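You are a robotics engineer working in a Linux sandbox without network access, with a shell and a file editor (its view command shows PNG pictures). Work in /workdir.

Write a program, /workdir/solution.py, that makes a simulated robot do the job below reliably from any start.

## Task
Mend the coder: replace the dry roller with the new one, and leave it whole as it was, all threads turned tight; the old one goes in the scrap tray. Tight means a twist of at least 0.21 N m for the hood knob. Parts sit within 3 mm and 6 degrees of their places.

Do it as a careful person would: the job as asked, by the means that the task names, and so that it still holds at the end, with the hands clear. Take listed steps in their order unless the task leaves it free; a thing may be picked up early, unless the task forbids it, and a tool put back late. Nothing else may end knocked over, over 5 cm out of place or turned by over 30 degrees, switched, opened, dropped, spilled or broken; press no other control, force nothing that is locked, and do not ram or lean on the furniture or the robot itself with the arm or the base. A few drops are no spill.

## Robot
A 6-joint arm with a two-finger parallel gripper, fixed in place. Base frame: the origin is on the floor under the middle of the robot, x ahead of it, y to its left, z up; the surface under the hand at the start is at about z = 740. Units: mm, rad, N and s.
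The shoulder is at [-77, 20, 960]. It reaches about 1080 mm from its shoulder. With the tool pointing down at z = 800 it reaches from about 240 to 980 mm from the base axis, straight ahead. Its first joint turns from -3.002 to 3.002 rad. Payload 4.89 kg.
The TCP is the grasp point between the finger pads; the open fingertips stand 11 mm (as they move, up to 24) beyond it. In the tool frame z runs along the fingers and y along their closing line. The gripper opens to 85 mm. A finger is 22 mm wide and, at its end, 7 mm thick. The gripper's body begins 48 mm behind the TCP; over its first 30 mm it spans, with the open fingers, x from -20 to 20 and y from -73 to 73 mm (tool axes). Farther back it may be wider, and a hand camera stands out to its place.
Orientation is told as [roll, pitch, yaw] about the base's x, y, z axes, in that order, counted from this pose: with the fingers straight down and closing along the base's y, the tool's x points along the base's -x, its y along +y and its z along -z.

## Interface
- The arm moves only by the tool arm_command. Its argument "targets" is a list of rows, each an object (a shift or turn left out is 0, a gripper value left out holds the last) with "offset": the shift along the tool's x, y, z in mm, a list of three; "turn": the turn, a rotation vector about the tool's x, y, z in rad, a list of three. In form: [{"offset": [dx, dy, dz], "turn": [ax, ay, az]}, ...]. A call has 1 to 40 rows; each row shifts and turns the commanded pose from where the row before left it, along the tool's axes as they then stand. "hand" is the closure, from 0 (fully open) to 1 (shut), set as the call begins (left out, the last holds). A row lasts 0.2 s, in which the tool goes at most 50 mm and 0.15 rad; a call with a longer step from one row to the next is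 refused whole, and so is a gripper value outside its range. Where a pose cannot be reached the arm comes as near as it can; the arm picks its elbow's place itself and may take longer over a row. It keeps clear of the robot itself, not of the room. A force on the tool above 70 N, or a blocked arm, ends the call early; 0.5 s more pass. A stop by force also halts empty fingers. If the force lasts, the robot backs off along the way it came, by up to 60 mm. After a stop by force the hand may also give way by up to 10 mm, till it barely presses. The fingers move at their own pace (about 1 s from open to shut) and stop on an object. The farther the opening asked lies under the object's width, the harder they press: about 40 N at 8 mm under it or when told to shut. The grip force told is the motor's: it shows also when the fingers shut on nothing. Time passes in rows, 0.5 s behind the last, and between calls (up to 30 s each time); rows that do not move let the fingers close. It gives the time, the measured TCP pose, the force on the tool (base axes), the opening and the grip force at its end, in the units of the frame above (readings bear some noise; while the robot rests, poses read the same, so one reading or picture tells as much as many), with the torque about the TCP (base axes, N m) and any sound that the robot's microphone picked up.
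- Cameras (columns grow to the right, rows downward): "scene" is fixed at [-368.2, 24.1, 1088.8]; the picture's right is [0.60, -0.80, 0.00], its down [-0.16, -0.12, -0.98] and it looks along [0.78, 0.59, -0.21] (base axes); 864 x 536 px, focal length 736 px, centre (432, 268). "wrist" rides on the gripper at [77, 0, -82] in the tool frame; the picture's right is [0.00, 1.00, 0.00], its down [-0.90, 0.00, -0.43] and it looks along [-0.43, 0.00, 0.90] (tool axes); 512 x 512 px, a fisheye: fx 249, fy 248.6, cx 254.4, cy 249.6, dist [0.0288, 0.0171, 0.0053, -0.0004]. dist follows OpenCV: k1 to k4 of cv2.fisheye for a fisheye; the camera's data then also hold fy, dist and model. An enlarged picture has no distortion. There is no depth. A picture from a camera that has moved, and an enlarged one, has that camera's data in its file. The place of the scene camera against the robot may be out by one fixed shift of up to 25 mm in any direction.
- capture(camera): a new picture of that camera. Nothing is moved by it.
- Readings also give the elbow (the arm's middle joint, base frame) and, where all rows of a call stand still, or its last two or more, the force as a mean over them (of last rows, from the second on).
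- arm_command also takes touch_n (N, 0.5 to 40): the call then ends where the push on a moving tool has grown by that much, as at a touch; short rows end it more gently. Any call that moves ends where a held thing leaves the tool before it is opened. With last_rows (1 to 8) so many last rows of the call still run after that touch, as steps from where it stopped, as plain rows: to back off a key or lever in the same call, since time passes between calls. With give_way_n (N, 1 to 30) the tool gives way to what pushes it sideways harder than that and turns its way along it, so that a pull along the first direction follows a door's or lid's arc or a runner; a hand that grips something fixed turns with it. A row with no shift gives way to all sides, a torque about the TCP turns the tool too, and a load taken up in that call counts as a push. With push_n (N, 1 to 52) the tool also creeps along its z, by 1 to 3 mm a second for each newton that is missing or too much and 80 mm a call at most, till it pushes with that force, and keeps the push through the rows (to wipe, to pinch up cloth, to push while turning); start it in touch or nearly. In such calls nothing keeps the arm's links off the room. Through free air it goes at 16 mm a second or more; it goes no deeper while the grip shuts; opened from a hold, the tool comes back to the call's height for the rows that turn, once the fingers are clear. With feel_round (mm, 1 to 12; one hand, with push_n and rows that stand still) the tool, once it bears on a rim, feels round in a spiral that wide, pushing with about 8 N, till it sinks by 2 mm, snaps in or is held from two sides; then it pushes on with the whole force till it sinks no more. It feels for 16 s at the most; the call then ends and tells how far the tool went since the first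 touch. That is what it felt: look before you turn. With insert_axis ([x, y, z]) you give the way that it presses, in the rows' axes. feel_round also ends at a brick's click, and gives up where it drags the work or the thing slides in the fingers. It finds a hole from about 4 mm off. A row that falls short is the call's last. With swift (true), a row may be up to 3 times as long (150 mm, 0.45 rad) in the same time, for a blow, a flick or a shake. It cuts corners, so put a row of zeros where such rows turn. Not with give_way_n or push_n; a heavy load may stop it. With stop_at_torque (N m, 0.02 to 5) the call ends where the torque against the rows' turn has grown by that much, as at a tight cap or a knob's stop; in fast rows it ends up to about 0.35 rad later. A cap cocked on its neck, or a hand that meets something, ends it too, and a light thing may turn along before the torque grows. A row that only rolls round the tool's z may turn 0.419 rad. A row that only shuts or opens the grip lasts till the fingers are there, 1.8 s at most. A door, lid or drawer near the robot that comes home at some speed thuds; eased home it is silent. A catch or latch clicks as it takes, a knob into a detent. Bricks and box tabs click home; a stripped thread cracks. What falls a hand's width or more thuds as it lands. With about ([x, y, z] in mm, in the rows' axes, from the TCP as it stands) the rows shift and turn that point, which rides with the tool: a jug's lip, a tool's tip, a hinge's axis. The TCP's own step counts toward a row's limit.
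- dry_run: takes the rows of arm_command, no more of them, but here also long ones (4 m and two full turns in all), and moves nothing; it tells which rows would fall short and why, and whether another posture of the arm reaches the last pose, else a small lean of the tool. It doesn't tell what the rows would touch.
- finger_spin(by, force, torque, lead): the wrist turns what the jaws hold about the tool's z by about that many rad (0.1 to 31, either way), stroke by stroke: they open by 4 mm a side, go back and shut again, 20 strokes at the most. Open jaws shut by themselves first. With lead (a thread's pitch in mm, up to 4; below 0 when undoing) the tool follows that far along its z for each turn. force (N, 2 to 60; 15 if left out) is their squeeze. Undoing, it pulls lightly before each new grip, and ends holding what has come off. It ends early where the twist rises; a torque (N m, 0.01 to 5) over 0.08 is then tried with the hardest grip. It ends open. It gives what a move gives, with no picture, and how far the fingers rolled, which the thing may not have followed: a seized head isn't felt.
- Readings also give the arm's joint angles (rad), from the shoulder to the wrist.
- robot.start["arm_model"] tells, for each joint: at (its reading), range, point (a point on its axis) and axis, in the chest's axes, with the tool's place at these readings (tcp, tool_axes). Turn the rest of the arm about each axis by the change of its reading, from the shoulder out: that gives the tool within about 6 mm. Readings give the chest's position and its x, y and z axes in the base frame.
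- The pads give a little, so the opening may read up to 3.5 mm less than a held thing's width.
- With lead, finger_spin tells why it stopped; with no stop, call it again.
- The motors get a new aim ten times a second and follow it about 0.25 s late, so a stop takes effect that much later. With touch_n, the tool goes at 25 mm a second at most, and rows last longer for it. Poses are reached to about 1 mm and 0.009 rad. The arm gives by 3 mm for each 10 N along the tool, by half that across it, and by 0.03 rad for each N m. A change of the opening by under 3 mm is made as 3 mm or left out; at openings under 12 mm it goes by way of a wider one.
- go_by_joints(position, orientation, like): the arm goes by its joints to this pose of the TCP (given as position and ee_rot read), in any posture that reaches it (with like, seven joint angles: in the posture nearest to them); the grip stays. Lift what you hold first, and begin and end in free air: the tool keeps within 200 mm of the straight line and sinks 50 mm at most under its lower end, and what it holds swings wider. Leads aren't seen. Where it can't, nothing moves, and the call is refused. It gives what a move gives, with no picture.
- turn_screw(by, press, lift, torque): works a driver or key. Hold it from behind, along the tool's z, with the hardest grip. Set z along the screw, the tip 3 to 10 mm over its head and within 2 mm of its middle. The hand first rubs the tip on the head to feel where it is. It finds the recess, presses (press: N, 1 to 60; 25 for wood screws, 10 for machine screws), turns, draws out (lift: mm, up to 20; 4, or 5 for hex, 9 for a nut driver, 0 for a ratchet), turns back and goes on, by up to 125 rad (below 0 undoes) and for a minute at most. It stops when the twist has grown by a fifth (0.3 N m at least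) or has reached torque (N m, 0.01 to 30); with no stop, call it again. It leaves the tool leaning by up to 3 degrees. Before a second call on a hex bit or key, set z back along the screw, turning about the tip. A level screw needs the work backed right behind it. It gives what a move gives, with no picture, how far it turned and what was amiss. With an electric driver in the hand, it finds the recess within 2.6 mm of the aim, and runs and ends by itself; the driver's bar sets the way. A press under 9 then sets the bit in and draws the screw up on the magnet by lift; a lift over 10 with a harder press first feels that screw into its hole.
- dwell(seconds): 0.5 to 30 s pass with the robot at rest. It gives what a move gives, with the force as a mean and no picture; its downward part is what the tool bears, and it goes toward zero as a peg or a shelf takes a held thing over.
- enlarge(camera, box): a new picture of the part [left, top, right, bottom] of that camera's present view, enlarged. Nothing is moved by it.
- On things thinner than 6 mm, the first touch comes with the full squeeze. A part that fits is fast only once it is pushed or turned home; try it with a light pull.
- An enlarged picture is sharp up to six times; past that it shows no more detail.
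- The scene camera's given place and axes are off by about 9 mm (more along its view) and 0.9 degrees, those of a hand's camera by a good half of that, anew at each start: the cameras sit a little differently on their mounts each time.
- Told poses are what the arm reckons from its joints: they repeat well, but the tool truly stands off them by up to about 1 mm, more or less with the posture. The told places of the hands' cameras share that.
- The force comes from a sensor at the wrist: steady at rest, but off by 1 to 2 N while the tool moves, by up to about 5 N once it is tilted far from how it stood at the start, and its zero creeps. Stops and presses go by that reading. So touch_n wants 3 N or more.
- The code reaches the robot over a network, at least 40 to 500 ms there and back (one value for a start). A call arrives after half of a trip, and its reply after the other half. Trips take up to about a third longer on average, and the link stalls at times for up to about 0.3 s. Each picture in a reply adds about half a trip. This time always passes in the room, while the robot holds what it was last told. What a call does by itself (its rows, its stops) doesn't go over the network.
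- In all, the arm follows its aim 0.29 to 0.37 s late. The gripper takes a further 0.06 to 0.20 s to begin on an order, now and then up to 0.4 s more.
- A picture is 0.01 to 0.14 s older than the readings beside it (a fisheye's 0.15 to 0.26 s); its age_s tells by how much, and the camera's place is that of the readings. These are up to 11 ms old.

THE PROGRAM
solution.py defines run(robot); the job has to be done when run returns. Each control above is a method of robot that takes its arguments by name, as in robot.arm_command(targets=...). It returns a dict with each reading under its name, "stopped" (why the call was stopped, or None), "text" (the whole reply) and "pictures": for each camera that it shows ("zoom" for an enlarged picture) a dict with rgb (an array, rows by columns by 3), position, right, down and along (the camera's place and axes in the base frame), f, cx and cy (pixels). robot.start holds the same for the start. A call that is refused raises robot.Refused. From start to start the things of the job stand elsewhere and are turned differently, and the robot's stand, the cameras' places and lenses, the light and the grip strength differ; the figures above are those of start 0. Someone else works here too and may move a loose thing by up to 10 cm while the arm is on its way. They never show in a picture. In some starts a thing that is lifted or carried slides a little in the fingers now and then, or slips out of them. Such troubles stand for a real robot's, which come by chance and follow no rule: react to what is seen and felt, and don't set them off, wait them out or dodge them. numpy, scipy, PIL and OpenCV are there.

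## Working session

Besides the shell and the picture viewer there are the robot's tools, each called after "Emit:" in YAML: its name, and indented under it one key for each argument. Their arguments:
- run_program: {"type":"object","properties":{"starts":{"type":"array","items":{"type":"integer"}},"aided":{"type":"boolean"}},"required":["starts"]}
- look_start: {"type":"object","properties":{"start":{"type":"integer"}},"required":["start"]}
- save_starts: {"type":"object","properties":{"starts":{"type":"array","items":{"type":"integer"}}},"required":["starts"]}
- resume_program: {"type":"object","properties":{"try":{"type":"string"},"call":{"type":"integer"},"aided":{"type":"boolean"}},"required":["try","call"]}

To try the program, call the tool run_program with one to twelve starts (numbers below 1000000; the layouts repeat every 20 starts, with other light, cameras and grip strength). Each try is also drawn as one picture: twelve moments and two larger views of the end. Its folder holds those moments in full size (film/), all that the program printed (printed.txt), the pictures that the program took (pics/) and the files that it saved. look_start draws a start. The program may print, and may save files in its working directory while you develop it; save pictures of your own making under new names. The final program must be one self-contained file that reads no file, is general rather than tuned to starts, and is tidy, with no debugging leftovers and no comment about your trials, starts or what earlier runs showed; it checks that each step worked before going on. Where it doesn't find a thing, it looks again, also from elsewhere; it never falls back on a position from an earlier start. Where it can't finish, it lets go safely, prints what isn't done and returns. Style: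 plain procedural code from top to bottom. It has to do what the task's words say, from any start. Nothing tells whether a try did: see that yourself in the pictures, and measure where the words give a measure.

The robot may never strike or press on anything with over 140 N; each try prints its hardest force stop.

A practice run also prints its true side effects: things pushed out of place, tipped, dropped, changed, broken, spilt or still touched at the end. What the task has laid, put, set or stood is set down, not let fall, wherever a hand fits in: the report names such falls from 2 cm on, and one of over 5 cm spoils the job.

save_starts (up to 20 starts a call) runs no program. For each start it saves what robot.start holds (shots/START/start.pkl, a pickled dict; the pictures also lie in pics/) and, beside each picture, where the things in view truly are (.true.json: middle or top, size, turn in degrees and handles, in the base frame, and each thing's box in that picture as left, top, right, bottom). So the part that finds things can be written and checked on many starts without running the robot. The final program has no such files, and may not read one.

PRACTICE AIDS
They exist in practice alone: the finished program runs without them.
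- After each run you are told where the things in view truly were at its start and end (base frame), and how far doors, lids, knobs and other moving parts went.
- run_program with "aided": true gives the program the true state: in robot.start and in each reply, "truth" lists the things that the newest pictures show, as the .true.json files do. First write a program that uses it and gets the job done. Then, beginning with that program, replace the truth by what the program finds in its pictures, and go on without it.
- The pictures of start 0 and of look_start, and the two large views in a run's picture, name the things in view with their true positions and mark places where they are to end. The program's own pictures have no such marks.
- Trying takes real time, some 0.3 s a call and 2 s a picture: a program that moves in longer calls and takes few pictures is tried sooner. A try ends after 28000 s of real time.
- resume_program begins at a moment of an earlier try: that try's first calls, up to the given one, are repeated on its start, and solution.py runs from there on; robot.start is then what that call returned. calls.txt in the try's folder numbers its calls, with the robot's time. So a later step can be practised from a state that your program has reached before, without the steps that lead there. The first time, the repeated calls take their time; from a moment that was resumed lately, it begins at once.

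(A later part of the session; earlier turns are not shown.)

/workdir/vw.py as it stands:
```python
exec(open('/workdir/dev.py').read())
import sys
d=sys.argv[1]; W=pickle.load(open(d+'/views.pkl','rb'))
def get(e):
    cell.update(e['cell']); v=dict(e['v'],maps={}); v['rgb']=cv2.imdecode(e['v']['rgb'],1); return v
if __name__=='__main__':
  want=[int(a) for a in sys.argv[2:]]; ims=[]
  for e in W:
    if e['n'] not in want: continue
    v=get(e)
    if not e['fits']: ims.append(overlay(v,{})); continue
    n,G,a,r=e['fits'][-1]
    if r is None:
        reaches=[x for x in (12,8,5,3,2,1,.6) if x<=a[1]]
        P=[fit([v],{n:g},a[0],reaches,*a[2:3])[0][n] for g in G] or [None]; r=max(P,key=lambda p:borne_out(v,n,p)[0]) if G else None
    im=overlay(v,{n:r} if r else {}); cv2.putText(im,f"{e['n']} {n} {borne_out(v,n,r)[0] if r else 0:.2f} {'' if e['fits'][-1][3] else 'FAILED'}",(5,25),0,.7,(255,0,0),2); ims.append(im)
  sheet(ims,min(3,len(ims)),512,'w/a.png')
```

View /workdir/w/a.png

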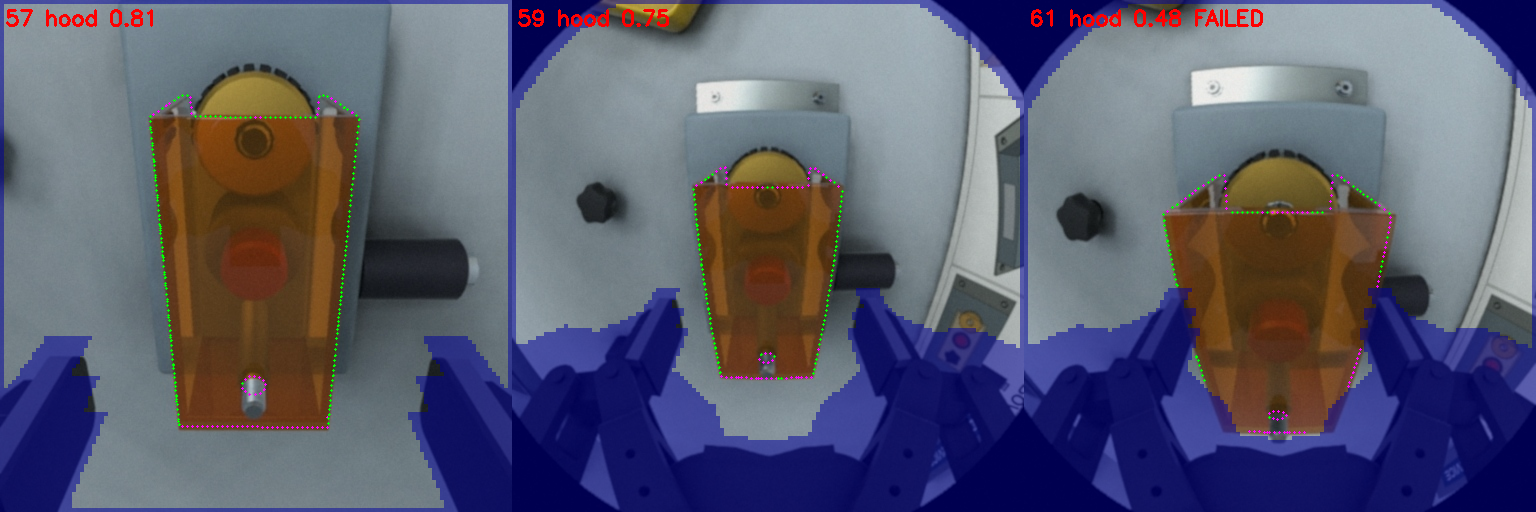

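```bash
cd /workdir && sed -n 50,245p runs/027_start50/log.txt | sed "s/truth.*\(('hood knob[^)]*)\).*/\1/; s/truth.*//" | grep -v dry_run | cut -c1-170 | head -120
```

```text
      39 arm_command {} t 233.7 [670.0, 130.3, 924.7] [0.0, 0.002, 2.62] F [-0.26, -0.55, -0.69] T [0.05, 0.0, -0.01] w 32.3 j7 -2.627 
park
      40 enlarge [169, 210, 335, 376] ('hood knob', [670.0, 130.0, 907.0], 61.0, 0)
   fit 40 knob 4 from [670.  130.3 907.2][-119.9    0.     0.1] -> [669.3 130.3 907. ][-101.3   -0.1    0.3] 1.00 0.3s
   hold True [-0.6  0.3 17.7] lean 0.0
lower_onto [522.5  175.3  740.02] 0 2.36
      42 arm_command {} t 235.5 [586.3, 155.4, 925.1] [0.002, 0.003, 2.473] F [0.6, -0.6, -0.2] T [0.12, 0.09, 0.0] w 32.3 j7 -2.431 
      43 arm_command {'hand': 0.49} t 236.8 [522.8, 174.7, 924.9] [-0.004, -0.002, 2.358] F [0.1, -0.5, 0.3] T [0.09, 0.02, 0.0] w 43.3 j7 -2.272 ['heard: thud']
      44 arm_command {'hand': 0.71} t 238.1 [522.8, 174.7, 924.9] [-0.004, -0.004, 2.358] F [-0.12, -0.53, 0.33] T [0.06, 0.02, 0.0] w 25.2 j7 -2.272 
!! DROPPED knob [522.8, 174.7, 924.9]
!! lower_onto the knob slipped out of the fingers
!! park the knob slipped out of the fingers
!! take_off the knob slipped out of the fingers
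take_off knob
locate knob
      46 arm_command {'hand': 0.0} t 241.4 [522.6, 175.0, 925.1] [-0.005, 0.002, 0.904] F [-0.24, 0.01, 0.59] T [-0.03, -0.11, 0.0] w 84.8 j7 -0.813 
      47 enlarge [170, 209, 336, 375] ('hood knob', [600.0, 149.0, 752.0], 98.0, 180)
   fit 47 knob 4 from [522.2 175.  907.2][-116.3    0.2    0. ] -> None  0.2s
   fit 47 knob 4 from [522.2 175.  907.2][-116.3    0.2    0. ] -> None  0.2s
   fit 47 knob 4 from [522.2 175.  907.2][-116.3    0.2    0. ] -> None  0.2s
      48 capture  ('hood knob', [600.0, 149.0, 752.0], 98.0, 180)
   patches -> [[245.0, 95.0, 757.0], [601.0, 144.0, 757.0], [622.0, 101.0, 757.0], [701.0, 95.0, 757.0], [752.0, -99.0, 757.0], [861.0, 64.0, 757.0], [959.0, 58.0, 757.0]
      49 enlarge [140, 187, 232, 279] ('hood knob', [600.0, 149.0, 752.0], 98.0, 180)
   fit 49 knob 16 from [599.5 144.5 754.5][140.  52.  36.] -> None  0.8s
      50 enlarge [104, 172, 193, 261] ('hood knob', [600.0, 149.0, 752.0], 98.0, 180)
   fit 50 knob 16 from [617.9 101.7 754.5][ 0. 52. 36.] -> None  1.8s
      51 enlarge [69, 210, 149, 290] ('hood knob', [600.0, 149.0, 752.0], 98.0, 180)
   fit 51 knob 16 from [718.6  93.5 752. ][48.  0.  0.] -> None  0.7s
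      52 capture  ('hood knob', [600.0, 149.0, 752.0], 98.0, 180)
   fit 52 knob 16 from [238.9  81.5 754.5][100.  52.  36.] -> None  0.6s
      53 enlarge [11, 250, 91, 330] ('hood knob', [600.0, 149.0, 752.0], 98.0, 180)
   fit 53 knob 16 from [853.5  71.3 754.5][ 0. 52. 36.] -> None  1.2s
      54 capture  ('hood knob', [600.0, 149.0, 752.0], 98.0, 180)
   fit 54 knob 9 from [ 763.9 -109.2  754.8][140.  90.  36.] -> None  2.1s
      55 capture  ('hood knob', [600.0, 149.0, 752.0], 98.0, 180)
   fit 55 knob 9 from [1012.9   52.4  754.8][140.  90.  36.] -> None  1.2s
   fit 49 knob 40 from [599.5 144.5 754.5][140.  52.  36.] -> [600.7 149.6 753.3][-139.5   54.5   39.8] 0.73 7.4s
      57 arm_command {} t 252.7 [600.6, 149.6, 925.1] [-0.002, 0.005, 0.904] F [0.52, -0.27, -0.39] T [0.02, -0.01, 0.0] w 84.8 j7 -0.873 
      58 enlarge [214, 172, 294, 252] ('hood knob', [600.0, 149.0, 752.0], 98.0, 180)
   fit 58 knob 4 from [600.7 149.6 753.3][-139.5   54.5   39.8] -> None  1.2s
   fit 58 knob 4 from [600.7 149.6 753.3][-139.5   54.5   39.8] -> None  1.1s
   fit 58 knob 4 from [600.7 149.6 753.3][-139.5   54.5   39.8] -> [602.5 149.3 753.3][-136.9   54.5   39.8] 0.50 0.9s
take knob [602.5 149.3 753.3][-136.9   54.5   39.8]
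      59 capture  ('hood knob', [600.0, 149.0, 752.0], 98.0, 180)
   choose_grip -> [0.75,-0.55,-0.00]
      61 arm_command {'hand': 0.33} t 255.7 [568.8, 118.5, 925.3] [-0.002, -0.548, 0.756] F [0.65, -1.16, 0.02] T [0.17, 0.12, 0.12] w 56.7 j7 -0.929 
      62 arm_command {'touch_n': 4} t 260.7 [568.0, 118.1, 828.4] [-0.002, -0.548, 0.756] F [0.52, -1.26, -0.45] T [0.19, 0.05, 0.1] w 56.7 j7 -0.93 
      63 enlarge [197, 186, 308, 297] ('hood knob', [600.0, 149.0, 752.0], 98.0, 180)
   fit 63 knob 4 from [602.5 149.3 753.3][-136.9   54.5   39.8] -> None  1.3s
   fit 63 knob 4 from [602.5 149.3 753.3][-136.9   54.5   39.8] -> None  1.1s
   fit 63 knob 4 from [602.5 149.3 753.3][-136.9   54.5   39.8] -> None  1.2s
!! take the knob does not lie as it did
!! take_off the knob does not lie as it did
      65 arm_command {} t 263.1 [568.0, 117.6, 925.2] [-0.002, -0.548, 0.756] F [0.08, -1.22, -1.23] T [0.23, 0.02, 0.06] w 56.7 j7 -0.932 
take_off knob
locate knob
      67 arm_command {'hand': 0.0} t 266.8 [602.5, 149.3, 924.5] [-0.002, -0.002, -0.899] F [-0.48, -0.73, 0.13] T [0.08, 0.0, 0.02] w 84.8 j7 0.929 
      68 enlarge [214, 171, 294, 251] ('hood knob', [600.0, 149.0, 752.0], 98.0, 180)
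   fit 68 knob 4 from [602.5 149.3 753.3][-136.9   54.5   39.8] -> None  0.6s
   fit 68 knob 4 from [602.5 149.3 753.3][-136.9   54.5   39.8] -> None  0.6s
   fit 68 knob 4 from [602.5 149.3 753.3][-136.9   54.5   39.8] -> [602.3 150.4 753.3][-139.5   54.5   39.8] 0.52 0.6s
take knob [602.3 150.4 753.3][-139.5   54.5   39.8]
      69 capture  ('hood knob', [600.0, 149.0, 752.0], 98.0, 180)
   choose_grip -> [-2.44,0.30,0.00]
      71 arm_command {'hand': 0.33} t 271.1 [582.2, 134.0, 925.3] [-0.005, 0.303, -2.436] F [0.58, -1.49, -0.03] T [0.21, 0.07, 0.04] w 56.7 j7 2.354 
      72 arm_command {'touch_n': 4} t 275.8 [582.4, 133.7, 837.4] [-0.005, 0.303, -2.436] F [0.44, -1.06, 0.37] T [0.15, 0.11, 0.04] w 56.7 j7 2.354 
      73 enlarge [198, 185, 310, 297] ('hood knob', [600.0, 149.0, 752.0], 98.0, 180)
   fit 73 knob 4 from [602.3 150.4 753.3][-139.5   54.5   39.8] -> None  0.7s
   fit 73 knob 4 from [602.3 150.4 753.3][-139.5   54.5   39.8] -> None  0.8s
   fit 73 knob 4 from [602.3 150.4 753.3][-139.5   54.5   39.8] -> [602.6 150.1 753.3][-138.4   54.5   39.8] 0.53 0.9s
      74 arm_command {'touch_n': 4} t 278.8 [590.7, 139.9, 803.8] [0.002, 0.295, -2.44] F [0.63, -1.07, 0.41] T [0.16, 0.16, 0.07] w 56.7 j7 2.379 
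      75 enlarge [185, 194, 320, 329] ('hood knob', [600.0, 149.0, 752.0], 98.0, 180)
   fit 75 knob 4 from [602.6 150.1 753.3][-138.4   54.5   39.8] -> None  1.0s
   fit 75 knob 4 from [602.6 150.1 753.3][-138.4   54.5   39.8] -> None  0.9s
   fit 75 knob 4 from [602.6 150.1 753.3][-138.4   54.5   39.8] -> None  0.9s
!! take the knob does not lie as it did
!! take_off the knob does not lie as it did
      77 arm_command {} t 281.2 [590.2, 139.9, 925.0] [0.0, 0.293, -2.44] F [-0.51, -0.87, -0.05] T [0.11, 0.01, 0.03] w 56.7 j7 2.379 
take_off knob
locate knob
      79 arm_command {'hand': 0.0} t 288.5 [602.9, 149.6, 925.1] [-0.003, -0.005, 1.805] F [-0.15, -0.28, -0.09] T [0.04, 0.07, -0.02] w 84.8 j7 -1.778 
      80 enlarge [215, 171, 295, 251] ('hood knob', [600.0, 149.0, 752.0], 98.0, 180)
   fit 80 knob 4 from [602.6 150.1 753.3][-138.4   54.5   39.8] -> None  0.9s
   fit 80 knob 4 from [602.6 150.1 753.3][-138.4   54.5   39.8] -> None  0.8s
   fit 80 knob 4 from [602.6 150.1 753.3][-138.4   54.5   39.8] -> [603.  149.3 753.3][-137.1   54.5   39.8] 0.53 0.7s
take knob [603.  149.3 753.3][-137.1   54.5   39.8]
      81 capture  ('hood knob', [600.0, 149.0, 752.0], 98.0, 180)
   choose_grip -> [0.75,-0.55,-0.00]
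      83 arm_command {'hand': 0.33} t 292.2 [568.8, 119.1, 924.5] [0.0, -0.548, 0.745] F [0.77, -1.34, -0.09] T [0.18, 0.15, 0.12] w 56.7 j7 -0.918 
      84 arm_command {'touch_n': 4} t 297.2 [569.4, 117.9, 828.1] [0.0, -0.548, 0.745] F [0.28, -1.65, -0.69] T [0.23, 0.01, 0.11] w 56.7 j7 -0.922 
      85 enlarge [198, 185, 310, 298] ('hood knob', [600.0, 149.0, 752.0], 98.0, 180)
   fit 85 knob 4 from [603.  149.3 753.3][-137.1   54.5   39.8] -> None  1.0s
   fit 85 knob 4 from [603.  149.3 753.3][-137.1   54.5   39.8] -> None  0.8s
   fit 85 knob 4 from [603.  149.3 753.3][-137.1   54.5   39.8] -> None  0.6s
!! take the knob does not lie as it did
!! take_off the knob does not lie as it did
      87 arm_command {} t 299.5 [569.2, 117.8, 924.3] [0.0, -0.548, 0.745] F [0.28, -0.82, -0.85] T [0.15, 0.13, 0.09] w 56.7 j7 -0.922 
take_off knob
locate knob
      89 arm_command {'hand': 0.0} t 304.4 [603.0, 148.8, 925.4] [0.0, 0.0, -1.798] F [-0.26, -0.27, -0.31] T [0.06, -0.09, 0.0] w 84.8 j7 1.824 
      90 enlarge [214, 170, 294, 250] ('hood knob', [600.0, 149.0, 752.0], 98.0, 180)
   fit 90 knob 4 from [603.  149.3 753.3][-137.1   54.5   39.8] -> None  0.6s
   fit 90 knob 4 from [603.  149.3 753.3][-137.1   54.5   39.8] -> None  0.6s
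   fit 90 knob 4 from [603.  149.3 753.3][-137.1   54.5   39.8] -> None  0.6s
      91 capture  ('hood knob', [600.0, 149.0, 752.0], 98.0, 180)
   patches -> [[604.0, 149.0, 757.0], [755.0, 137.0, 757.0], [916.0, 247.0, 757.0], [1078.0, -220.0, 757.0]]
      92 enlarge [205, 162, 304, 261] ('hood knob', [600.0, 149.0, 752.0], 98.0, 180)
   fit 92 knob 16 from [603.2 147.2 754.5][80. 52. 36.] -> None  3.1s
      93 enlarge [341, 153, 428, 240] ('hood knob', [600.0, 149.0, 752.0], 98.0, 180)
   fit 93 knob 16 from [766.6 138.1 754.5][160.  52.  36.] -> None  2.8s
      94 capture  ('hood knob', [600.0, 149.0, 752.0], 98.0, 180)
   fit 94 knob 16 from [924.1 248.7 754.8][-0. 90. 36.] -> None  3.9s
      95 capture  ('hood knob', [600.0, 149.0, 752.0], 98.0, 180)
   fit 95 knob 0 from  -> None  0.0s
   fit 92 knob 40 from [603.2 147.2 754.5][80. 52. 36.] -> [600.3 147.4 747.5][ -99.1  176.2 -107.8] 0.83 9.7s
take knob [600.3 147.4 747.5][ -99.1  176.2 -107.8]
      96 capture  ('hood knob', [600.0, 149.0, 752.0], 98.0, 180)
   choose_grip -> [0.00,-0.55,-0.00]
      98 arm_command {'hand': 0.32} t 316.9 [554.2, 147.6, 925.1] [-0.004, -0.557, 0.003] F [-0.55, -0.17, -0.71] T [0.03, -0.03, 0.03] w 58.0 j7 0.03 
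      99 arm_command {'touch_n': 4} t 322.0 [554.0, 147.0, 822.1] [0.004, -0.551, 0.007] F [0.21, -0.98, -1.03] T [0.1, -0.02, 0.06] w 58.0 j7 0.021 
```

```bash
cd /workdir && python vw.py runs/027_start50 49 58 63 68 73 92
```

```text
(no output)
```

View /workdir/w/a.png

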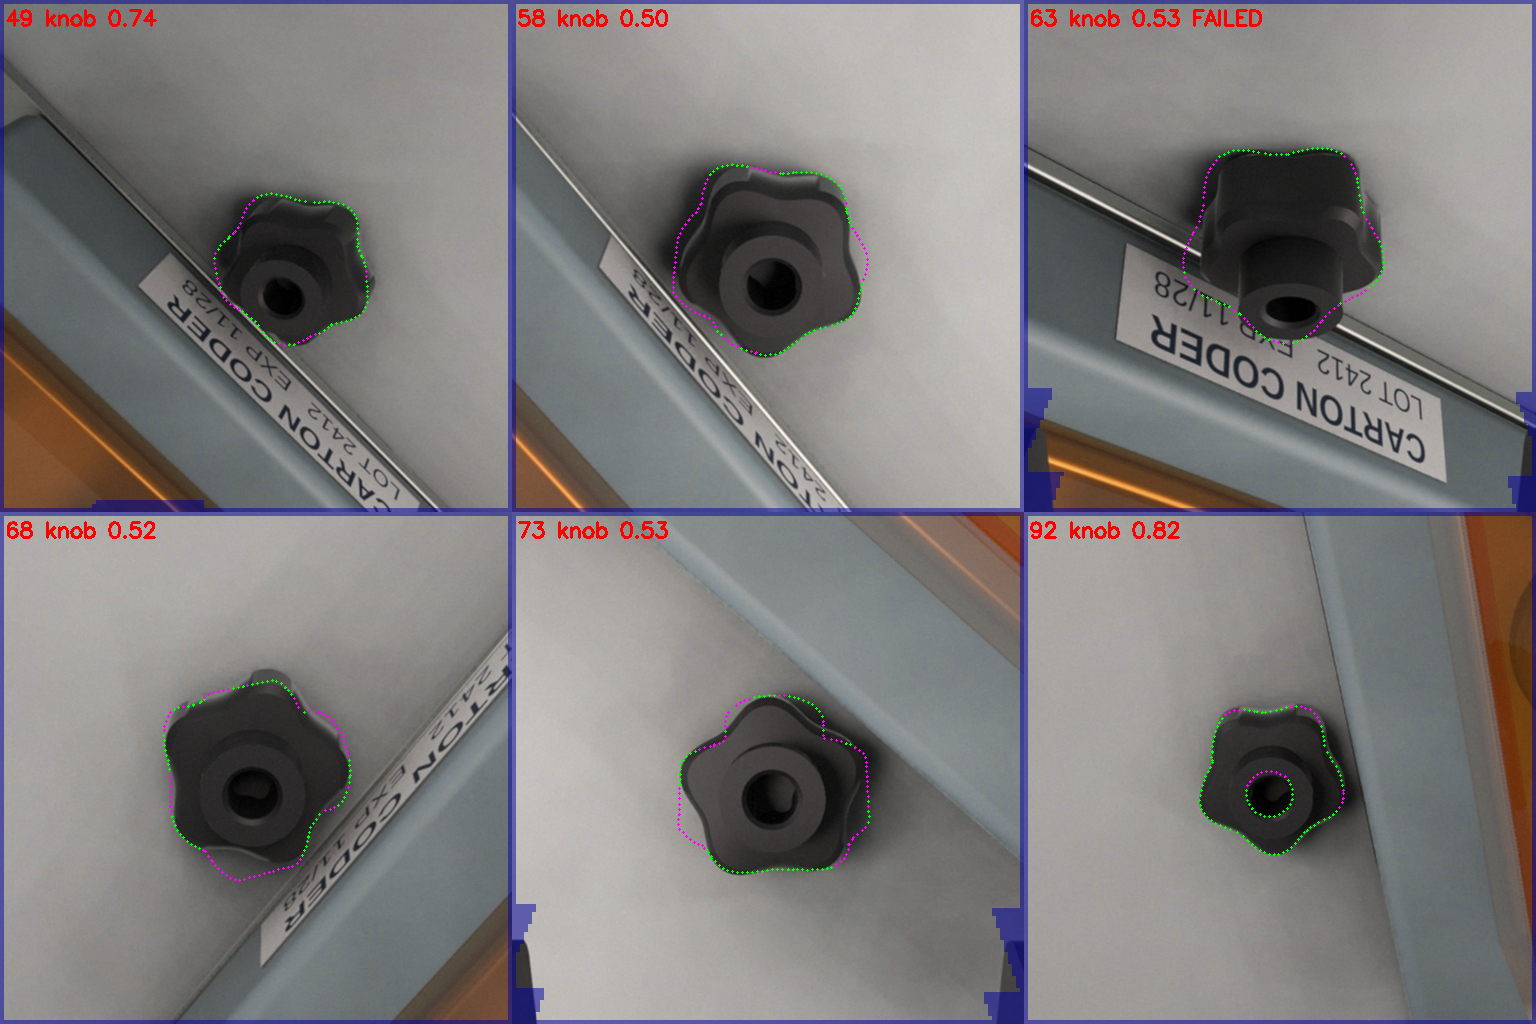

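```bash
cd /workdir && grep -n "DROPPED knob" runs/027_start51/log.txt; awk '/DROPPED knob/{f=1} f' runs/027_start51/log.txt | sed "s/truth.*\(('hood knob[^)]*)\).*/\1/; s/truth.*//" | grep -v "dry_run\|None\|enlarge\|capture\|patches" | cut -c1-170 | head -70; grep -B8 "DROPPED knob" runs/027_start51/log.txt | sed 's/truth.*//' | cut -c1-170
```

```text
496:!! DROPPED knob [728.9, 170.3, 925.3]
!! DROPPED knob [728.9, 170.3, 925.3]
!! seat the knob slipped out of the fingers
!! put_on the knob slipped out of the fingers
put_on knob
locate knob
      347 arm_command {'hand': 0.0} t 738.0 [728.9, 170.3, 925.3] [-0.002, 0.002, 1.681] F [0.4, 0.12, 0.16] T [0.02, 0.04, 0.0] w 84.8 j7 -1.625 
      355 arm_command {'hand': 0.0} t 755.2 [667.3, 195.1, 1050.0] [-0.002, 0.002, 1.679] F [0.18, 0.11, 0.18] T [-0.01, 0.09, -0.01] w 84.8 j7 -1.58 
   fit 357 knob 40 from [767.5 249.7 831.1][-40.  90.  36.] -> [768.3 249.5 830.8][-45.5  92.9  44.2] 0.68 2.6s
      366 arm_command {} t 768.9 [767.9, 249.9, 925.5] [-0.002, 0.002, 1.679] F [0.97, 0.41, -0.61] T [-0.06, 0.03, 0.01] w 84.8 j7 -1.518 
      376 arm_command {'hand': 0.0} t 788.7 [823.6, 38.3, 1049.7] [0.004, -0.005, 1.681] F [0.5, 0.26, 0.03] T [-0.09, 0.08, 0.01] w 84.8 j7 -1.808 
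      382 arm_command {'hand': 0.0} t 802.6 [512.8, 350.6, 1050.1] [-0.002, -0.002, 1.679] F [0.05, 0.53, -0.17] T [0.01, 0.12, 0.0] w 84.8 j7 -1.258 
   fit 388 knob 16 from [937.7 456.6 755.1][-120.   90.   36.] -> [939.5 454.5 755.1][-120.3   90.    36. ] 0.85 0.5s
      393 arm_command {} t 812.8 [850.1, 408.9, 925.2] [-0.002, -0.002, 1.679] F [0.56, -0.12, 1.13] T [-0.1, 0.11, 0.0] w 84.8 j7 -1.354 
      403 arm_command {'hand': 0.0} t 832.9 [316.3, 239.2, 1050.7] [-0.002, -0.002, 1.679] F [0.02, 0.13, -0.12] T [-0.08, 0.16, 0.0] w 84.8 j7 -1.323 
      407 arm_command {'hand': 0.0} t 838.6 [512.9, 40.8, 1050.7] [-0.002, -0.002, 1.679] F [1.25, -0.17, 0.28] T [-0.06, 0.11, 0.0] w 84.8 j7 -1.89 
      411 arm_command {'hand': 0.0} t 842.6 [710.4, -157.2, 1050.5] [0.005, 0.005, 1.688] F [1.08, -0.28, -0.05] T [0.0, 0.1, -0.01] w 84.8 j7 -2.124 
      417 arm_command {'hand': 0.0} t 849.1 [916.9, 49.7, 1049.8] [-0.007, 0.003, 1.688] F [0.28, 0.7, 0.34] T [-0.01, 0.09, 0.0] w 84.8 j7 -1.785 
      425 arm_command {'hand': 0.0} t 868.7 [529.2, 507.7, 1051.8] [0.002, 0.0, 1.679] F [0.58, 0.18, -0.23] T [0.05, 0.2, 0.0] w 84.8 j7 -1.051 
   fit 431 knob 16 from [866.8 442.1 755.1][180.  90.  36.] -> [867.2 440.2 755.1][176.5  90.   36. ] 0.83 1.0s
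      434 arm_command {} t 877.6 [841.8, 425.2, 925.6] [0.002, 0.0, 1.681] F [0.0, 0.34, 0.57] T [-0.14, 0.07, -0.02] w 84.8 j7 -1.333 
!! locate the knob is nowhere to be seen
!! put_on the knob is nowhere to be seen
put_on knob
locate knob
      446 arm_command {'hand': 0.0} t 899.2 [668.6, 195.7, 1050.9] [0.004, 0.004, -0.12] F [0.74, 0.21, -0.23] T [-0.06, 0.15, 0.0] w 84.8 j7 0.218 
   fit 449 knob 40 from [858.5 480.8 752.3][24.  0.  0.] -> [855.7 477.5 756.7][11.6 15.4 20.1] 0.76 1.0s
      456 arm_command {} t 913.1 [830.1, 462.0, 924.9] [-0.001, 0.0, -0.119] F [-0.18, -0.29, 1.16] T [0.08, 0.15, 0.05] w 85.1 j7 0.51 
      468 arm_command {'hand': 0.0} t 935.0 [822.6, 38.9, 1050.3] [-0.003, 0.0, -0.12] F [0.55, -0.05, -0.17] T [-0.12, 0.16, 0.0] w 84.8 j7 -0.005 
      478 arm_command {'hand': 0.0} t 951.9 [513.3, 350.8, 1050.7] [-0.004, 0.0, -0.119] F [0.07, 0.91, -0.17] T [-0.04, 0.1, 0.01] w 84.8 j7 0.543 
      489 arm_command {'hand': 0.0} t 971.9 [314.8, 239.2, 1049.6] [-0.004, 0.0, -0.12] F [0.37, 0.12, -0.13] T [-0.12, 0.08, 0.01] w 84.8 j7 0.482 
      497 arm_command {'hand': 0.0} t 986.2 [512.3, 40.0, 1049.1] [0.0, 0.002, -0.119] F [1.39, -0.37, -0.27] T [-0.01, 0.15, 0.01] w 84.8 j7 -0.093 
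   fit 499 knob 40 from [890.7 511.  752.3][24.  0.  0.] -> [890.2 511.4 752.3][-106.6   11.2  138. ] 0.70 1.1s
      507 arm_command {} t 995.0 [805.1, 460.0, 925.6] [0.0, 0.002, -0.119] F [0.79, 0.82, 0.08] T [-0.04, 0.03, 0.01] w 84.8 j7 0.518 
      519 arm_command {'hand': 0.0} t 1015.5 [708.6, -159.3, 1048.1] [0.0, 0.002, -0.119] F [0.86, -0.15, 0.22] T [-0.03, 0.18, -0.01] w 84.8 j7 -0.325 
      532 arm_command {'hand': 0.0} t 1032.7 [917.1, 48.8, 1050.2] [0.005, -0.005, -0.119] F [0.06, 0.94, 0.34] T [-0.08, 0.07, 0.0] w 85.1 j7 0.017 
   fit 536 knob 30 from [819.8 511.9 755.1][180.  90.  36.] -> [813.6 506.2 755.5][-14.7  87.4  47.2] 0.75 0.5s
      544 arm_command {} t 1046.6 [788.6, 490.1, 926.0] [0.001, 0.002, -0.119] F [1.33, 0.8, -0.21] T [-0.05, 0.21, 0.02] w 84.8 j7 0.557 
   fit 548 knob 40 from [949.3 597.3 755.1][120.  90.  36.] -> [961.1 600.8 754.1][-102.1   21.3  114.1] 1.00 0.9s
take knob [961.1 600.8 754.1][-102.1   21.3  114.1]
!! choose_grip the knob is out of reach
!! take the knob is out of reach
!! put_on the knob is out of reach
put_on knob
locate knob
      570 arm_command {'hand': 0.0} t 1064.2 [778.1, 478.6, 925.9] [0.005, 0.0, 2.58] F [0.88, 0.31, -0.02] T [-0.05, 0.11, 0.0] w 84.8 j7 -2.147 
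   fit 573 knob 40 from [963.3 621.9 755.1][-60.  90.  36.] -> [966.1 621.  754.9][-143.1   87.    42.4] 0.68 1.2s
      587 arm_command {} t 1077.2 [784.7, 496.7, 925.9] [-0.003, 0.0, 2.58] F [0.91, 0.6, -0.15] T [-0.07, 0.14, 0.0] w 84.8 j7 -2.131 
   fit 591 knob 40 from [986.6 488.9 755.1][160.  90.  36.] -> [981.7 489.1 750.7][ 58.7   8.3 -47.6] 0.65 1.1s
take knob [981.7 489.1 750.7][ 58.7   8.3 -47.6]
!! choose_grip the knob is out of reach
!! take the knob is out of reach
!! put_on the knob is out of reach
put_on knob
locate knob
      796 arm_command {'hand': 0.0} t 1131.5 [848.6, 418.6, 925.6] [0.004, -0.002, -1.019] F [0.61, 0.45, -0.62] T [-0.04, 0.07, 0.0] w 84.8 j7 1.356 
      808 arm_command {'hand': 0.0} t 1151.2 [668.4, 195.2, 1050.9] [0.002, -0.001, -1.017] F [0.32, -0.11, -0.29] T [-0.11, 0.12, -0.01] w 84.8 j7 1.117 
   fit 813 knob 16 from [948.4 482.6 754.8][160.  52.  36.] -> [948.4 483.4 754.8][168.3  52.   36. ] 0.79 0.5s
      819 arm_command {} t 1158.9 [816.4, 411.6, 925.1] [0.0, -0.001, -1.017] F [1.03, 0.39, -0.32] T [0.0, 0.1, 0.0] w 84.8 j7 1.36 
      831 arm_command {'hand': 0.0} t 1178.4 [823.8, 38.5, 1050.8] [0.0, -0.001, -1.017] F [0.31, -0.14, 0.02] T [-0.06, 0.06, 0.0] w 84.8 j7 0.892 
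      842 arm_command {'hand': 0.0} t 1195.1 [514.3, 352.7, 1051.1] [-0.002, 0.002, -1.019] F [0.69, 0.58, -0.38] T [0.04, 0.13, 0.01] w 84.8 j7 1.443 
      851 arm_command {'hand': 0.0} t 1211.1 [315.6, 240.8, 1050.6] [-0.002, 0.002, -1.019] F [0.45, 0.14, -0.26] T [-0.08, 0.2, 0.01] w 84.8 j7 1.382 
      859 arm_command {'hand': 0.0} t 1225.5 [511.1, 39.8, 1051.5] [-0.002, 0.0, -1.019] F [0.99, -0.02, -0.31] T [-0.09, 0.08, 0.0] w 84.8 j7 0.806 
      864 arm_command {'hand': 0.0} t 1233.4 [707.1, -160.4, 1051.4] [-0.002, 0.0, -1.019] F [1.19, 0.3, -0.01] T [-0.13, 0.08, 0.02] w 84.8 j7 0.574 
   fit 866 knob 40 from [761.6 116.4 848.3][ 24. 180.   0.] -> [779.3 154.5 791.2][-124.1   55.    37.8] 0.71 1.1s
      875 arm_command {} t 1246.0 [780.0, 154.7, 925.4] [0.005, -0.003, -1.021] F [0.92, 0.56, -0.29] T [-0.04, 0.05, 0.01] w 84.8 j7 1.049 
      889 arm_command {'hand': 0.0} t 1263.3 [917.4, 48.2, 1050.7] [0.007, -0.005, -1.021] F [-0.13, 0.45, 1.11] T [-0.09, 0.16, 0.0] w 84.8 j7 0.92 
   fit 891 knob 40 from [809.8 240.9 851.1][40. 90. 36.] -> [800.6 230.7 828.7][-132.2   92.3   37.3] 0.71 1.1s
      898 arm_command {} t 1273.8 [801.7, 230.7, 925.9] [-0.001, 0.002, -1.021] F [0.69, 0.61, -0.66] T [0.0, 0.03, 0.01] w 84.8 j7 1.148 
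      908 arm_command {'hand': 0.0} t 1290.6 [529.5, 507.1, 1051.1] [-0.001, 0.002, -1.021] F [0.56, 0.2, -0.34] T [-0.01, 0.21, 0.0] w 84.8 j7 1.649 
!! locate the knob is nowhere to be seen
seat knob
      342 enlarge [166, 221, 332, 387] 
   fit 342 knob 4 from [706.2  45.5 907.3][-53.3  -0.1   0.2] -> [707.3  44.7 908.6][-53.2  -0.5   0.1] 0.99 0.2s
   hold True [ 0.7 -0.1 16.5] lean 0.0
   seating_pose -> [[736.54 212.23 871.84],[0.78,0.00]]
      343 arm_command {} t 733.0 [717.4, 108.5, 924.9] [-0.003, -0.005, 1.436] F [1.0, 0.3, -0.1] T [-0.04, 0.15, 0.0] w 32.5 j7 -1.478 
      344 arm_command {'hand': 0.5} t 734.4 [728.8, 170.5, 925.3] [-0.002, 0.003, 1.042] F [0.4, -0.3, -0.7] T [0.05, 0.07, -0.02] w 42.3 j7 -0.986 ['heard: thud']
      345 arm_command {'hand': 0.71} t 735.6 [728.9, 170.3, 925.3] [-0.002, 0.001, 1.042] F [0.73, -0.44, -0.51] T [0.1, 0.12, -0.01] w 24.4 j7 -0.988 ['heard: thud']
!! DROPPED knob [728.9, 170.3, 925.3]
```

View /workdir/runs/027_start51/film.png

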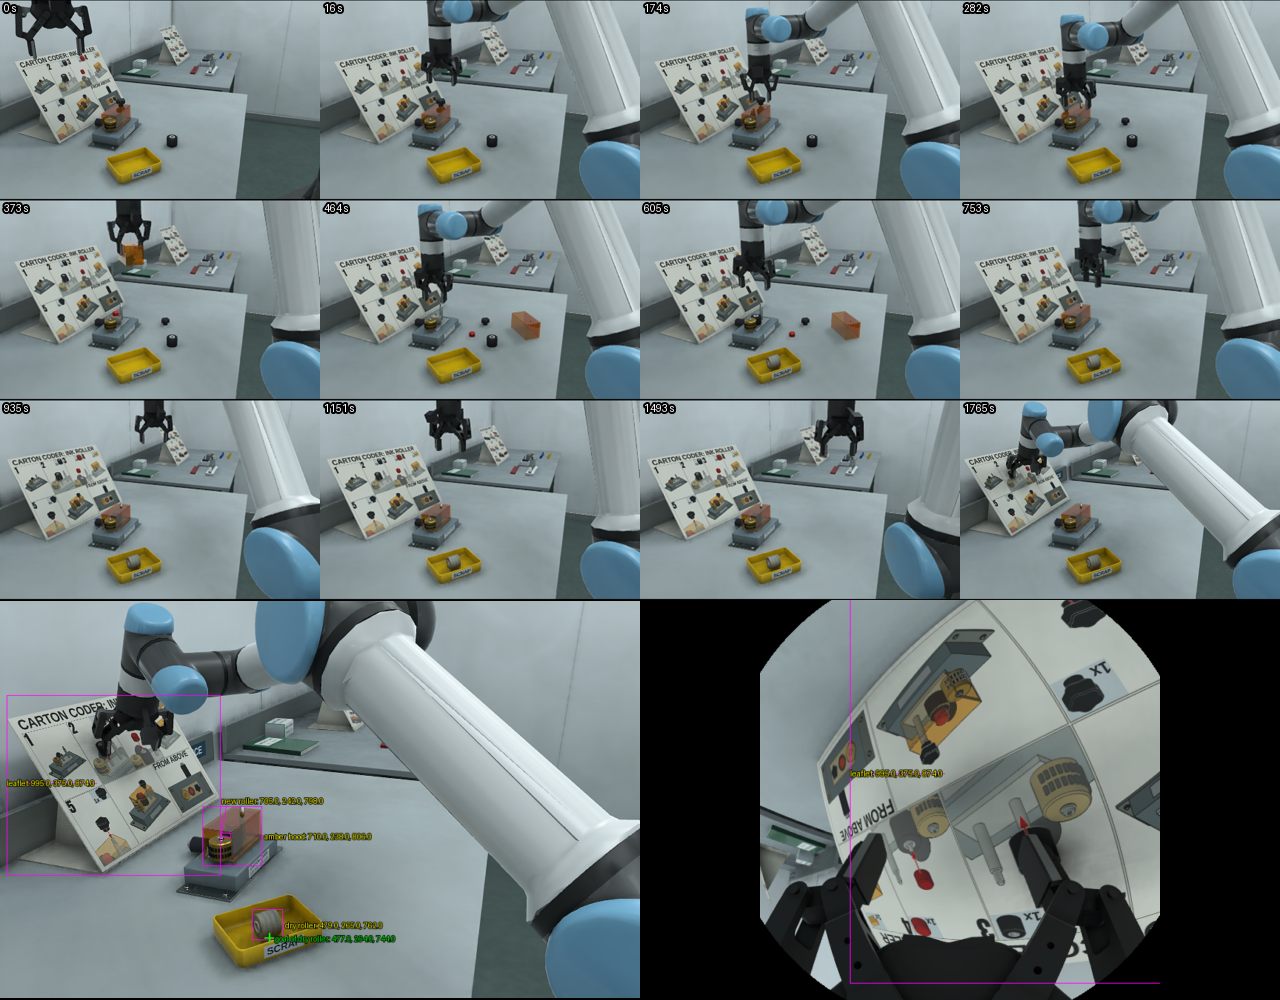

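```bash
cd /workdir && awk '/DROPPED dry/{f=1} f' runs/027_start58/log.txt | sed "s/truth.*\(('dry rolle[^)]*)\).*/\1/; s/truth.*//" | grep -v "dry_run\|capture\|patches" | cut -c1-170 | grep -v "^!! scrap\|^scrap" | head -90
```

```text
!! DROPPED dry roller [546.1, -103.0, 924.9]
!! locate the dry roller slipped out of the fingers
locate tray
      194 arm_command {'hand': 0.0} t 460.9 [546.6, -102.4, 924.9] [0.0, 0.0, 0.892] F [0.03, 0.57, 0.45] T [-0.09, -0.02, -0.01] w 85.1 j7 -1.374 
      195 enlarge [156, 110, 355, 309] ('dry rolle', [554.0, -131.0, 760.0], -8.0, 0)
   fit 195 tray 1 from [ 546.4 -102.6  755.2][62.5  0.  -0. ] -> [ 546.9 -102.9  755.2][62.7  0.  -0. ] 1.00 0.2s
locate dry roller
      197 arm_command {'hand': 0.0} t 462.3 [546.6, -102.4, 924.9] [0.0, 0.0, 0.892] F [-0.02, 0.56, 0.36] T [-0.07, -0.02, -0.01] w 85.1 j7 -1.374 
      198 enlarge [169, 219, 341, 390] ('dry rolle', [554.0, -131.0, 760.0], -8.0, 0)
   fit 198 dry roller 1 from [ 546.1 -103.2  907.3][ 170.7    1.7 -171.3] -> None  0.2s
   fit 198 dry roller 1 from [ 546.1 -103.2  907.3][ 170.7    1.7 -171.3] -> None  0.1s
   fit 198 dry roller 1 from [ 546.1 -103.2  907.3][ 170.7    1.7 -171.3] -> None  0.1s
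      200 enlarge [176, 146, 281, 250] ('dry rolle', [554.0, -131.0, 760.0], -8.0, 0)
   fit 200 dry roller 10 from [ 557.  -129.3  756.1][0. 0. 0.] -> None  0.6s
      201 enlarge [178, 390, 258, 470] ('dry rolle', [554.0, -131.0, 760.0], -8.0, 0)
   fit 201 dry roller 10 from [942.9 235.2 758.1][80. 90.  0.] -> None  0.6s
      202 enlarge [179, 391, 259, 471] ('dry rolle', [554.0, -131.0, 760.0], -8.0, 0)
   fit 202 dry roller 10 from [942.1 234.7 758.1][80. 90.  0.] -> None  1.4s
      203 enlarge [193, 394, 273, 474] ('dry rolle', [554.0, -131.0, 760.0], -8.0, 0)
   fit 203 dry roller 10 from [913.1 301.5 758.1][ 0. 90.  0.] -> None  1.8s
   fit 200 dry roller 10 from [ 557.  -129.3  756.1][0. 0. 0.] -> [ 556.9 -129.2  758.6][-131.3    6.8  132.4] 0.94 1.7s
      205 arm_command {} t 465.8 [557.0, -128.8, 925.2] [0.0, -0.001, 0.9] F [0.21, 0.95, 0.56] T [-0.2, -0.04, 0.0] w 85.1 j7 -1.419 
      206 enlarge [214, 169, 296, 251] ('dry rolle', [554.0, -131.0, 760.0], -8.0, 0)
   fit 206 dry roller 1 from [ 556.9 -129.2  758.6][-131.3    6.8  132.4] -> [ 557.  -128.6  758.6][-129.     6.8  132.4] 0.77 0.4s
take dry roller [ 557.  -128.6  758.6][-129.     6.8  132.4]
   choose_grip -> [0.91,0,-0.00]
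      209 arm_command {'hand': 0.29} t 467.6 [557.0, -128.7, 925.3] [0.0, 0.0, 0.913] F [0.0, 1.32, 0.1] T [-0.2, -0.01, -0.01] w 60.5 j7 -1.431 
      210 arm_command {'touch_n': 4} t 471.8 [557.4, -129.1, 845.6] [0.0, -0.002, 0.913] F [0.13, 0.69, 0.94] T [-0.11, -0.03, 0.01] w 60.5 j7 -1.431 
      211 enlarge [198, 186, 314, 301] ('dry rolle', [554.0, -131.0, 760.0], -8.0, 0)
   fit 211 dry roller 1 from [ 557.  -128.6  758.6][-129.     6.8  132.4] -> None  0.2s
   fit 211 dry roller 1 from [ 557.  -128.6  758.6][-129.     6.8  132.4] -> [ 555.5 -129.8  760.2][-133.7    2.4  136.1] 0.76 0.1s
      212 arm_command {'touch_n': 4} t 474.4 [556.0, -129.5, 811.8] [0.0, -0.002, 0.913] F [-0.14, 1.2, 0.99] T [-0.17, -0.05, 0.01] w 60.5 j7 -1.433 
      213 enlarge [186, 199, 325, 338] ('dry rolle', [554.0, -131.0, 760.0], -8.0, 0)
   fit 213 dry roller 1 from [ 555.5 -129.8  760.2][-133.7    2.4  136.1] -> None  0.1s
   fit 213 dry roller 1 from [ 555.5 -129.8  760.2][-133.7    2.4  136.1] -> None  0.1s
   fit 213 dry roller 1 from [ 555.5 -129.8  760.2][-133.7    2.4  136.1] -> [ 555.8 -129.8  760.2][-134.3    2.4  136.1] 0.74 0.1s
      214 arm_command {'touch_n': 4} t 476.5 [555.8, -129.3, 788.6] [0.0, 0.0, 0.913] F [0.0, 1.3, 2.0] T [-0.14, 0.02, 0.0] w 60.5 j7 -1.433 ['stopped in row 4: TOUCH']
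!! take the hand touched something on its way to the dry roller
      216 arm_command {} t 478.4 [555.5, -129.5, 925.3] [0.0, 0.0, 0.913] F [0.0, 0.63, 0.7] T [-0.12, 0.07, 0.0] w 60.5 j7 -1.433 
locate tray
      218 arm_command {'hand': 0.0} t 482.1 [547.5, -103.1, 925.2] [0.0, 0.005, -0.899] F [0.18, 0.25, 0.54] T [-0.01, 0.01, 0.0] w 85.1 j7 0.417 
      219 enlarge [155, 111, 354, 309] ('dry rolle', [555.0, -131.0, 760.0], -8.0, 0)
   fit 219 tray 1 from [ 546.9 -102.9  755.2][62.7  0.  -0. ] -> [ 546.4 -102.9  755.2][62.7  0.  -0. ] 1.00 0.1s
locate dry roller
      221 arm_command {'hand': 0.0} t 483.6 [555.6, -129.6, 925.1] [0.004, -0.003, -0.899] F [0.24, 0.57, 0.77] T [-0.13, 0.0, 0.01] w 85.1 j7 0.377 
      222 enlarge [213, 170, 296, 252] ('dry rolle', [555.0, -131.0, 760.0], -8.0, 0)
   fit 222 dry roller 1 from [ 555.8 -129.8  760.2][-134.3    2.4  136.1] -> None  0.1s
   fit 222 dry roller 1 from [ 555.8 -129.8  760.2][-134.3    2.4  136.1] -> [ 556.2 -132.5  759. ][ 127.     4.7 -125.3] 0.97 0.1s
take dry roller [ 556.2 -132.5  759. ][ 127.     4.7 -125.3]
   choose_grip -> [1.18,0,-0.00]
      225 arm_command {'hand': 0.27} t 488.2 [556.0, -132.4, 925.1] [0.002, 0.002, 1.175] F [-0.03, 0.84, 0.6] T [-0.1, -0.02, -0.03] w 62.5 j7 -1.698 
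      226 arm_command {'touch_n': 4} t 492.4 [556.5, -132.4, 845.9] [0.002, 0.002, 1.173] F [-0.12, 0.64, 1.01] T [-0.08, -0.03, 0.01] w 62.5 j7 -1.698 
      227 enlarge [197, 186, 313, 302] ('dry rolle', [555.0, -131.0, 760.0], -8.0, 0)
   fit 227 dry roller 1 from [ 556.2 -132.5  759. ][ 127.     4.7 -125.3] -> None  0.1s
   fit 227 dry roller 1 from [ 556.2 -132.5  759. ][ 127.     4.7 -125.3] -> None  0.1s
   fit 227 dry roller 1 from [ 556.2 -132.5  759. ][ 127.     4.7 -125.3] -> [ 556.  -129.4  759. ][ 127.3    4.7 -125.3] 0.62 0.1s
      228 arm_command {'touch_n': 4} t 495.1 [555.7, -129.5, 811.1] [0.002, 0.002, 1.173] F [0.68, 0.96, 1.1] T [-0.17, 0.08, 0.01] w 62.5 j7 -1.693 
      229 enlarge [185, 200, 324, 339] ('dry rolle', [555.0, -131.0, 760.0], -8.0, 0)
   fit 229 dry roller 1 from [ 556.  -129.4  759. ][ 127.3    4.7 -125.3] -> None  0.2s
   fit 229 dry roller 1 from [ 556.  -129.4  759. ][ 127.3    4.7 -125.3] -> None  0.1s
   fit 229 dry roller 1 from [ 556.  -129.4  759. ][ 127.3    4.7 -125.3] -> [ 556.  -129.1  759. ][ 128.4    4.7 -125.4] 0.57 0.1s
      230 arm_command {'touch_n': 4} t 497.7 [556.0, -129.1, 775.9] [0.002, 0.002, 1.173] F [0.14, 0.61, 1.3] T [-0.14, 0.0, 0.0] w 62.5 j7 -1.691 
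      231 enlarge [170, 222, 341, 393] ('dry rolle', [555.0, -131.0, 760.0], -8.0, 0)
   fit 231 dry roller 1 from [ 556.  -129.1  759. ][ 128.4    4.7 -125.4] -> None  0.2s
   fit 231 dry roller 1 from [ 556.  -129.1  759. ][ 128.4    4.7 -125.4] -> None  0.1s
   fit 231 dry roller 1 from [ 556.  -129.1  759. ][ 128.4    4.7 -125.4] -> None  0.1s
!! take the dry roller does not lie as it did
      233 arm_command {} t 499.8 [555.4, -128.5, 925.4] [-0.002, -0.007, 1.183] F [-0.1, 1.17, 0.46] T [-0.17, 0.02, -0.02] w 62.5 j7 -1.705 
locate tray
      235 arm_command {'hand': 0.0} t 502.0 [546.2, -102.8, 924.7] [-0.002, 0.0, 1.798] F [0.23, 0.63, 0.74] T [-0.08, -0.02, -0.01] w 85.1 j7 -2.279 
      236 enlarge [156, 110, 355, 309] ('dry rolle', [555.0, -131.0, 760.0], -8.0, 0)
   fit 236 tray 1 from [ 546.4 -102.9  755.2][62.7  0.  -0. ] -> None  0.1s
   fit 236 tray 1 from [ 546.4 -102.9  755.2][62.7  0.  -0. ] -> None  0.1s
   fit 236 tray 1 from [ 546.4 -102.9  755.2][62.7  0.  -0. ] -> None  0.1s
      238 enlarge [143, 102, 365, 324] ('dry rolle', [555.0, -131.0, 760.0], -8.0, 0)
   fit 238 tray 16 from [ 547.9 -103.6  755.1][60.  0.  0.] -> None  0.8s
   fit 238 tray 18 from [ 547.9 -103.6  755.1][60.  0.  0.] -> None  0.9s
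      240 arm_command {'hand': 0.0} t 505.6 [560.0, -334.3, 1050.7] [-0.002, 0.0, 1.798] F [0.38, 0.26, 1.12] T [-0.11, 0.07, -0.01] w 85.1 j7 -2.611 
      242 enlarge [131, 147, 274, 290] ('dry rolle', [555.0, -131.0, 760.0], -8.0, 0)
   fit 242 tray 16 from [ 654.8 -279.3  755.1][80.  0.  0.] -> None  0.8s
      243 enlarge [174, 251, 292, 369] ('dry rolle', [555.0, -131.0, 760.0], -8.0, 0)
   fit 243 tray 16 from [547.4 -95.6 755.1][60.  0.  0.] -> None  0.5s
   fit 242 tray 40 from [ 654.8 -279.3  755.1][80.  0.  0.] -> None  1.4s
   fit 243 tray 18 from [547.4 -95.6 755.1][60.  0.  0.] -> [ 549.  -109.5  764.7][63.   0.5  0.6] 0.98 1.0s
      245 arm_command {} t 510.9 [549.2, -109.8, 925.5] [-0.002, 0.0, 1.796] F [0.32, 1.2, 0.51] T [-0.07, -0.03, -0.01] w 85.1 j7 -2.288 
      246 enlarge [153, 110, 358, 315] ('dry rolle', [555.0, -131.0, 760.0], -8.0, 0)
   fit 246 tray 1 from [ 549.  -109.5  764.7][63.   0.5  0.6] -> None  0.1s
   fit 246 tray 1 from [ 549.  -109.5  764.7][63.   0.5  0.6] -> None  0.0s
   fit 246 tray 1 from [ 549.  -109.5  764.7][63.   0.5  0.6] -> None  0.0s
      248 enlarge [145, 111, 365, 330] ('dry rolle', [555.0, -131.0, 760.0], -8.0, 0)
```

```bash
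cd /workdir && python vw.py runs/027_start58 219 236 238 246 229 231
```

```text
(no output)
```

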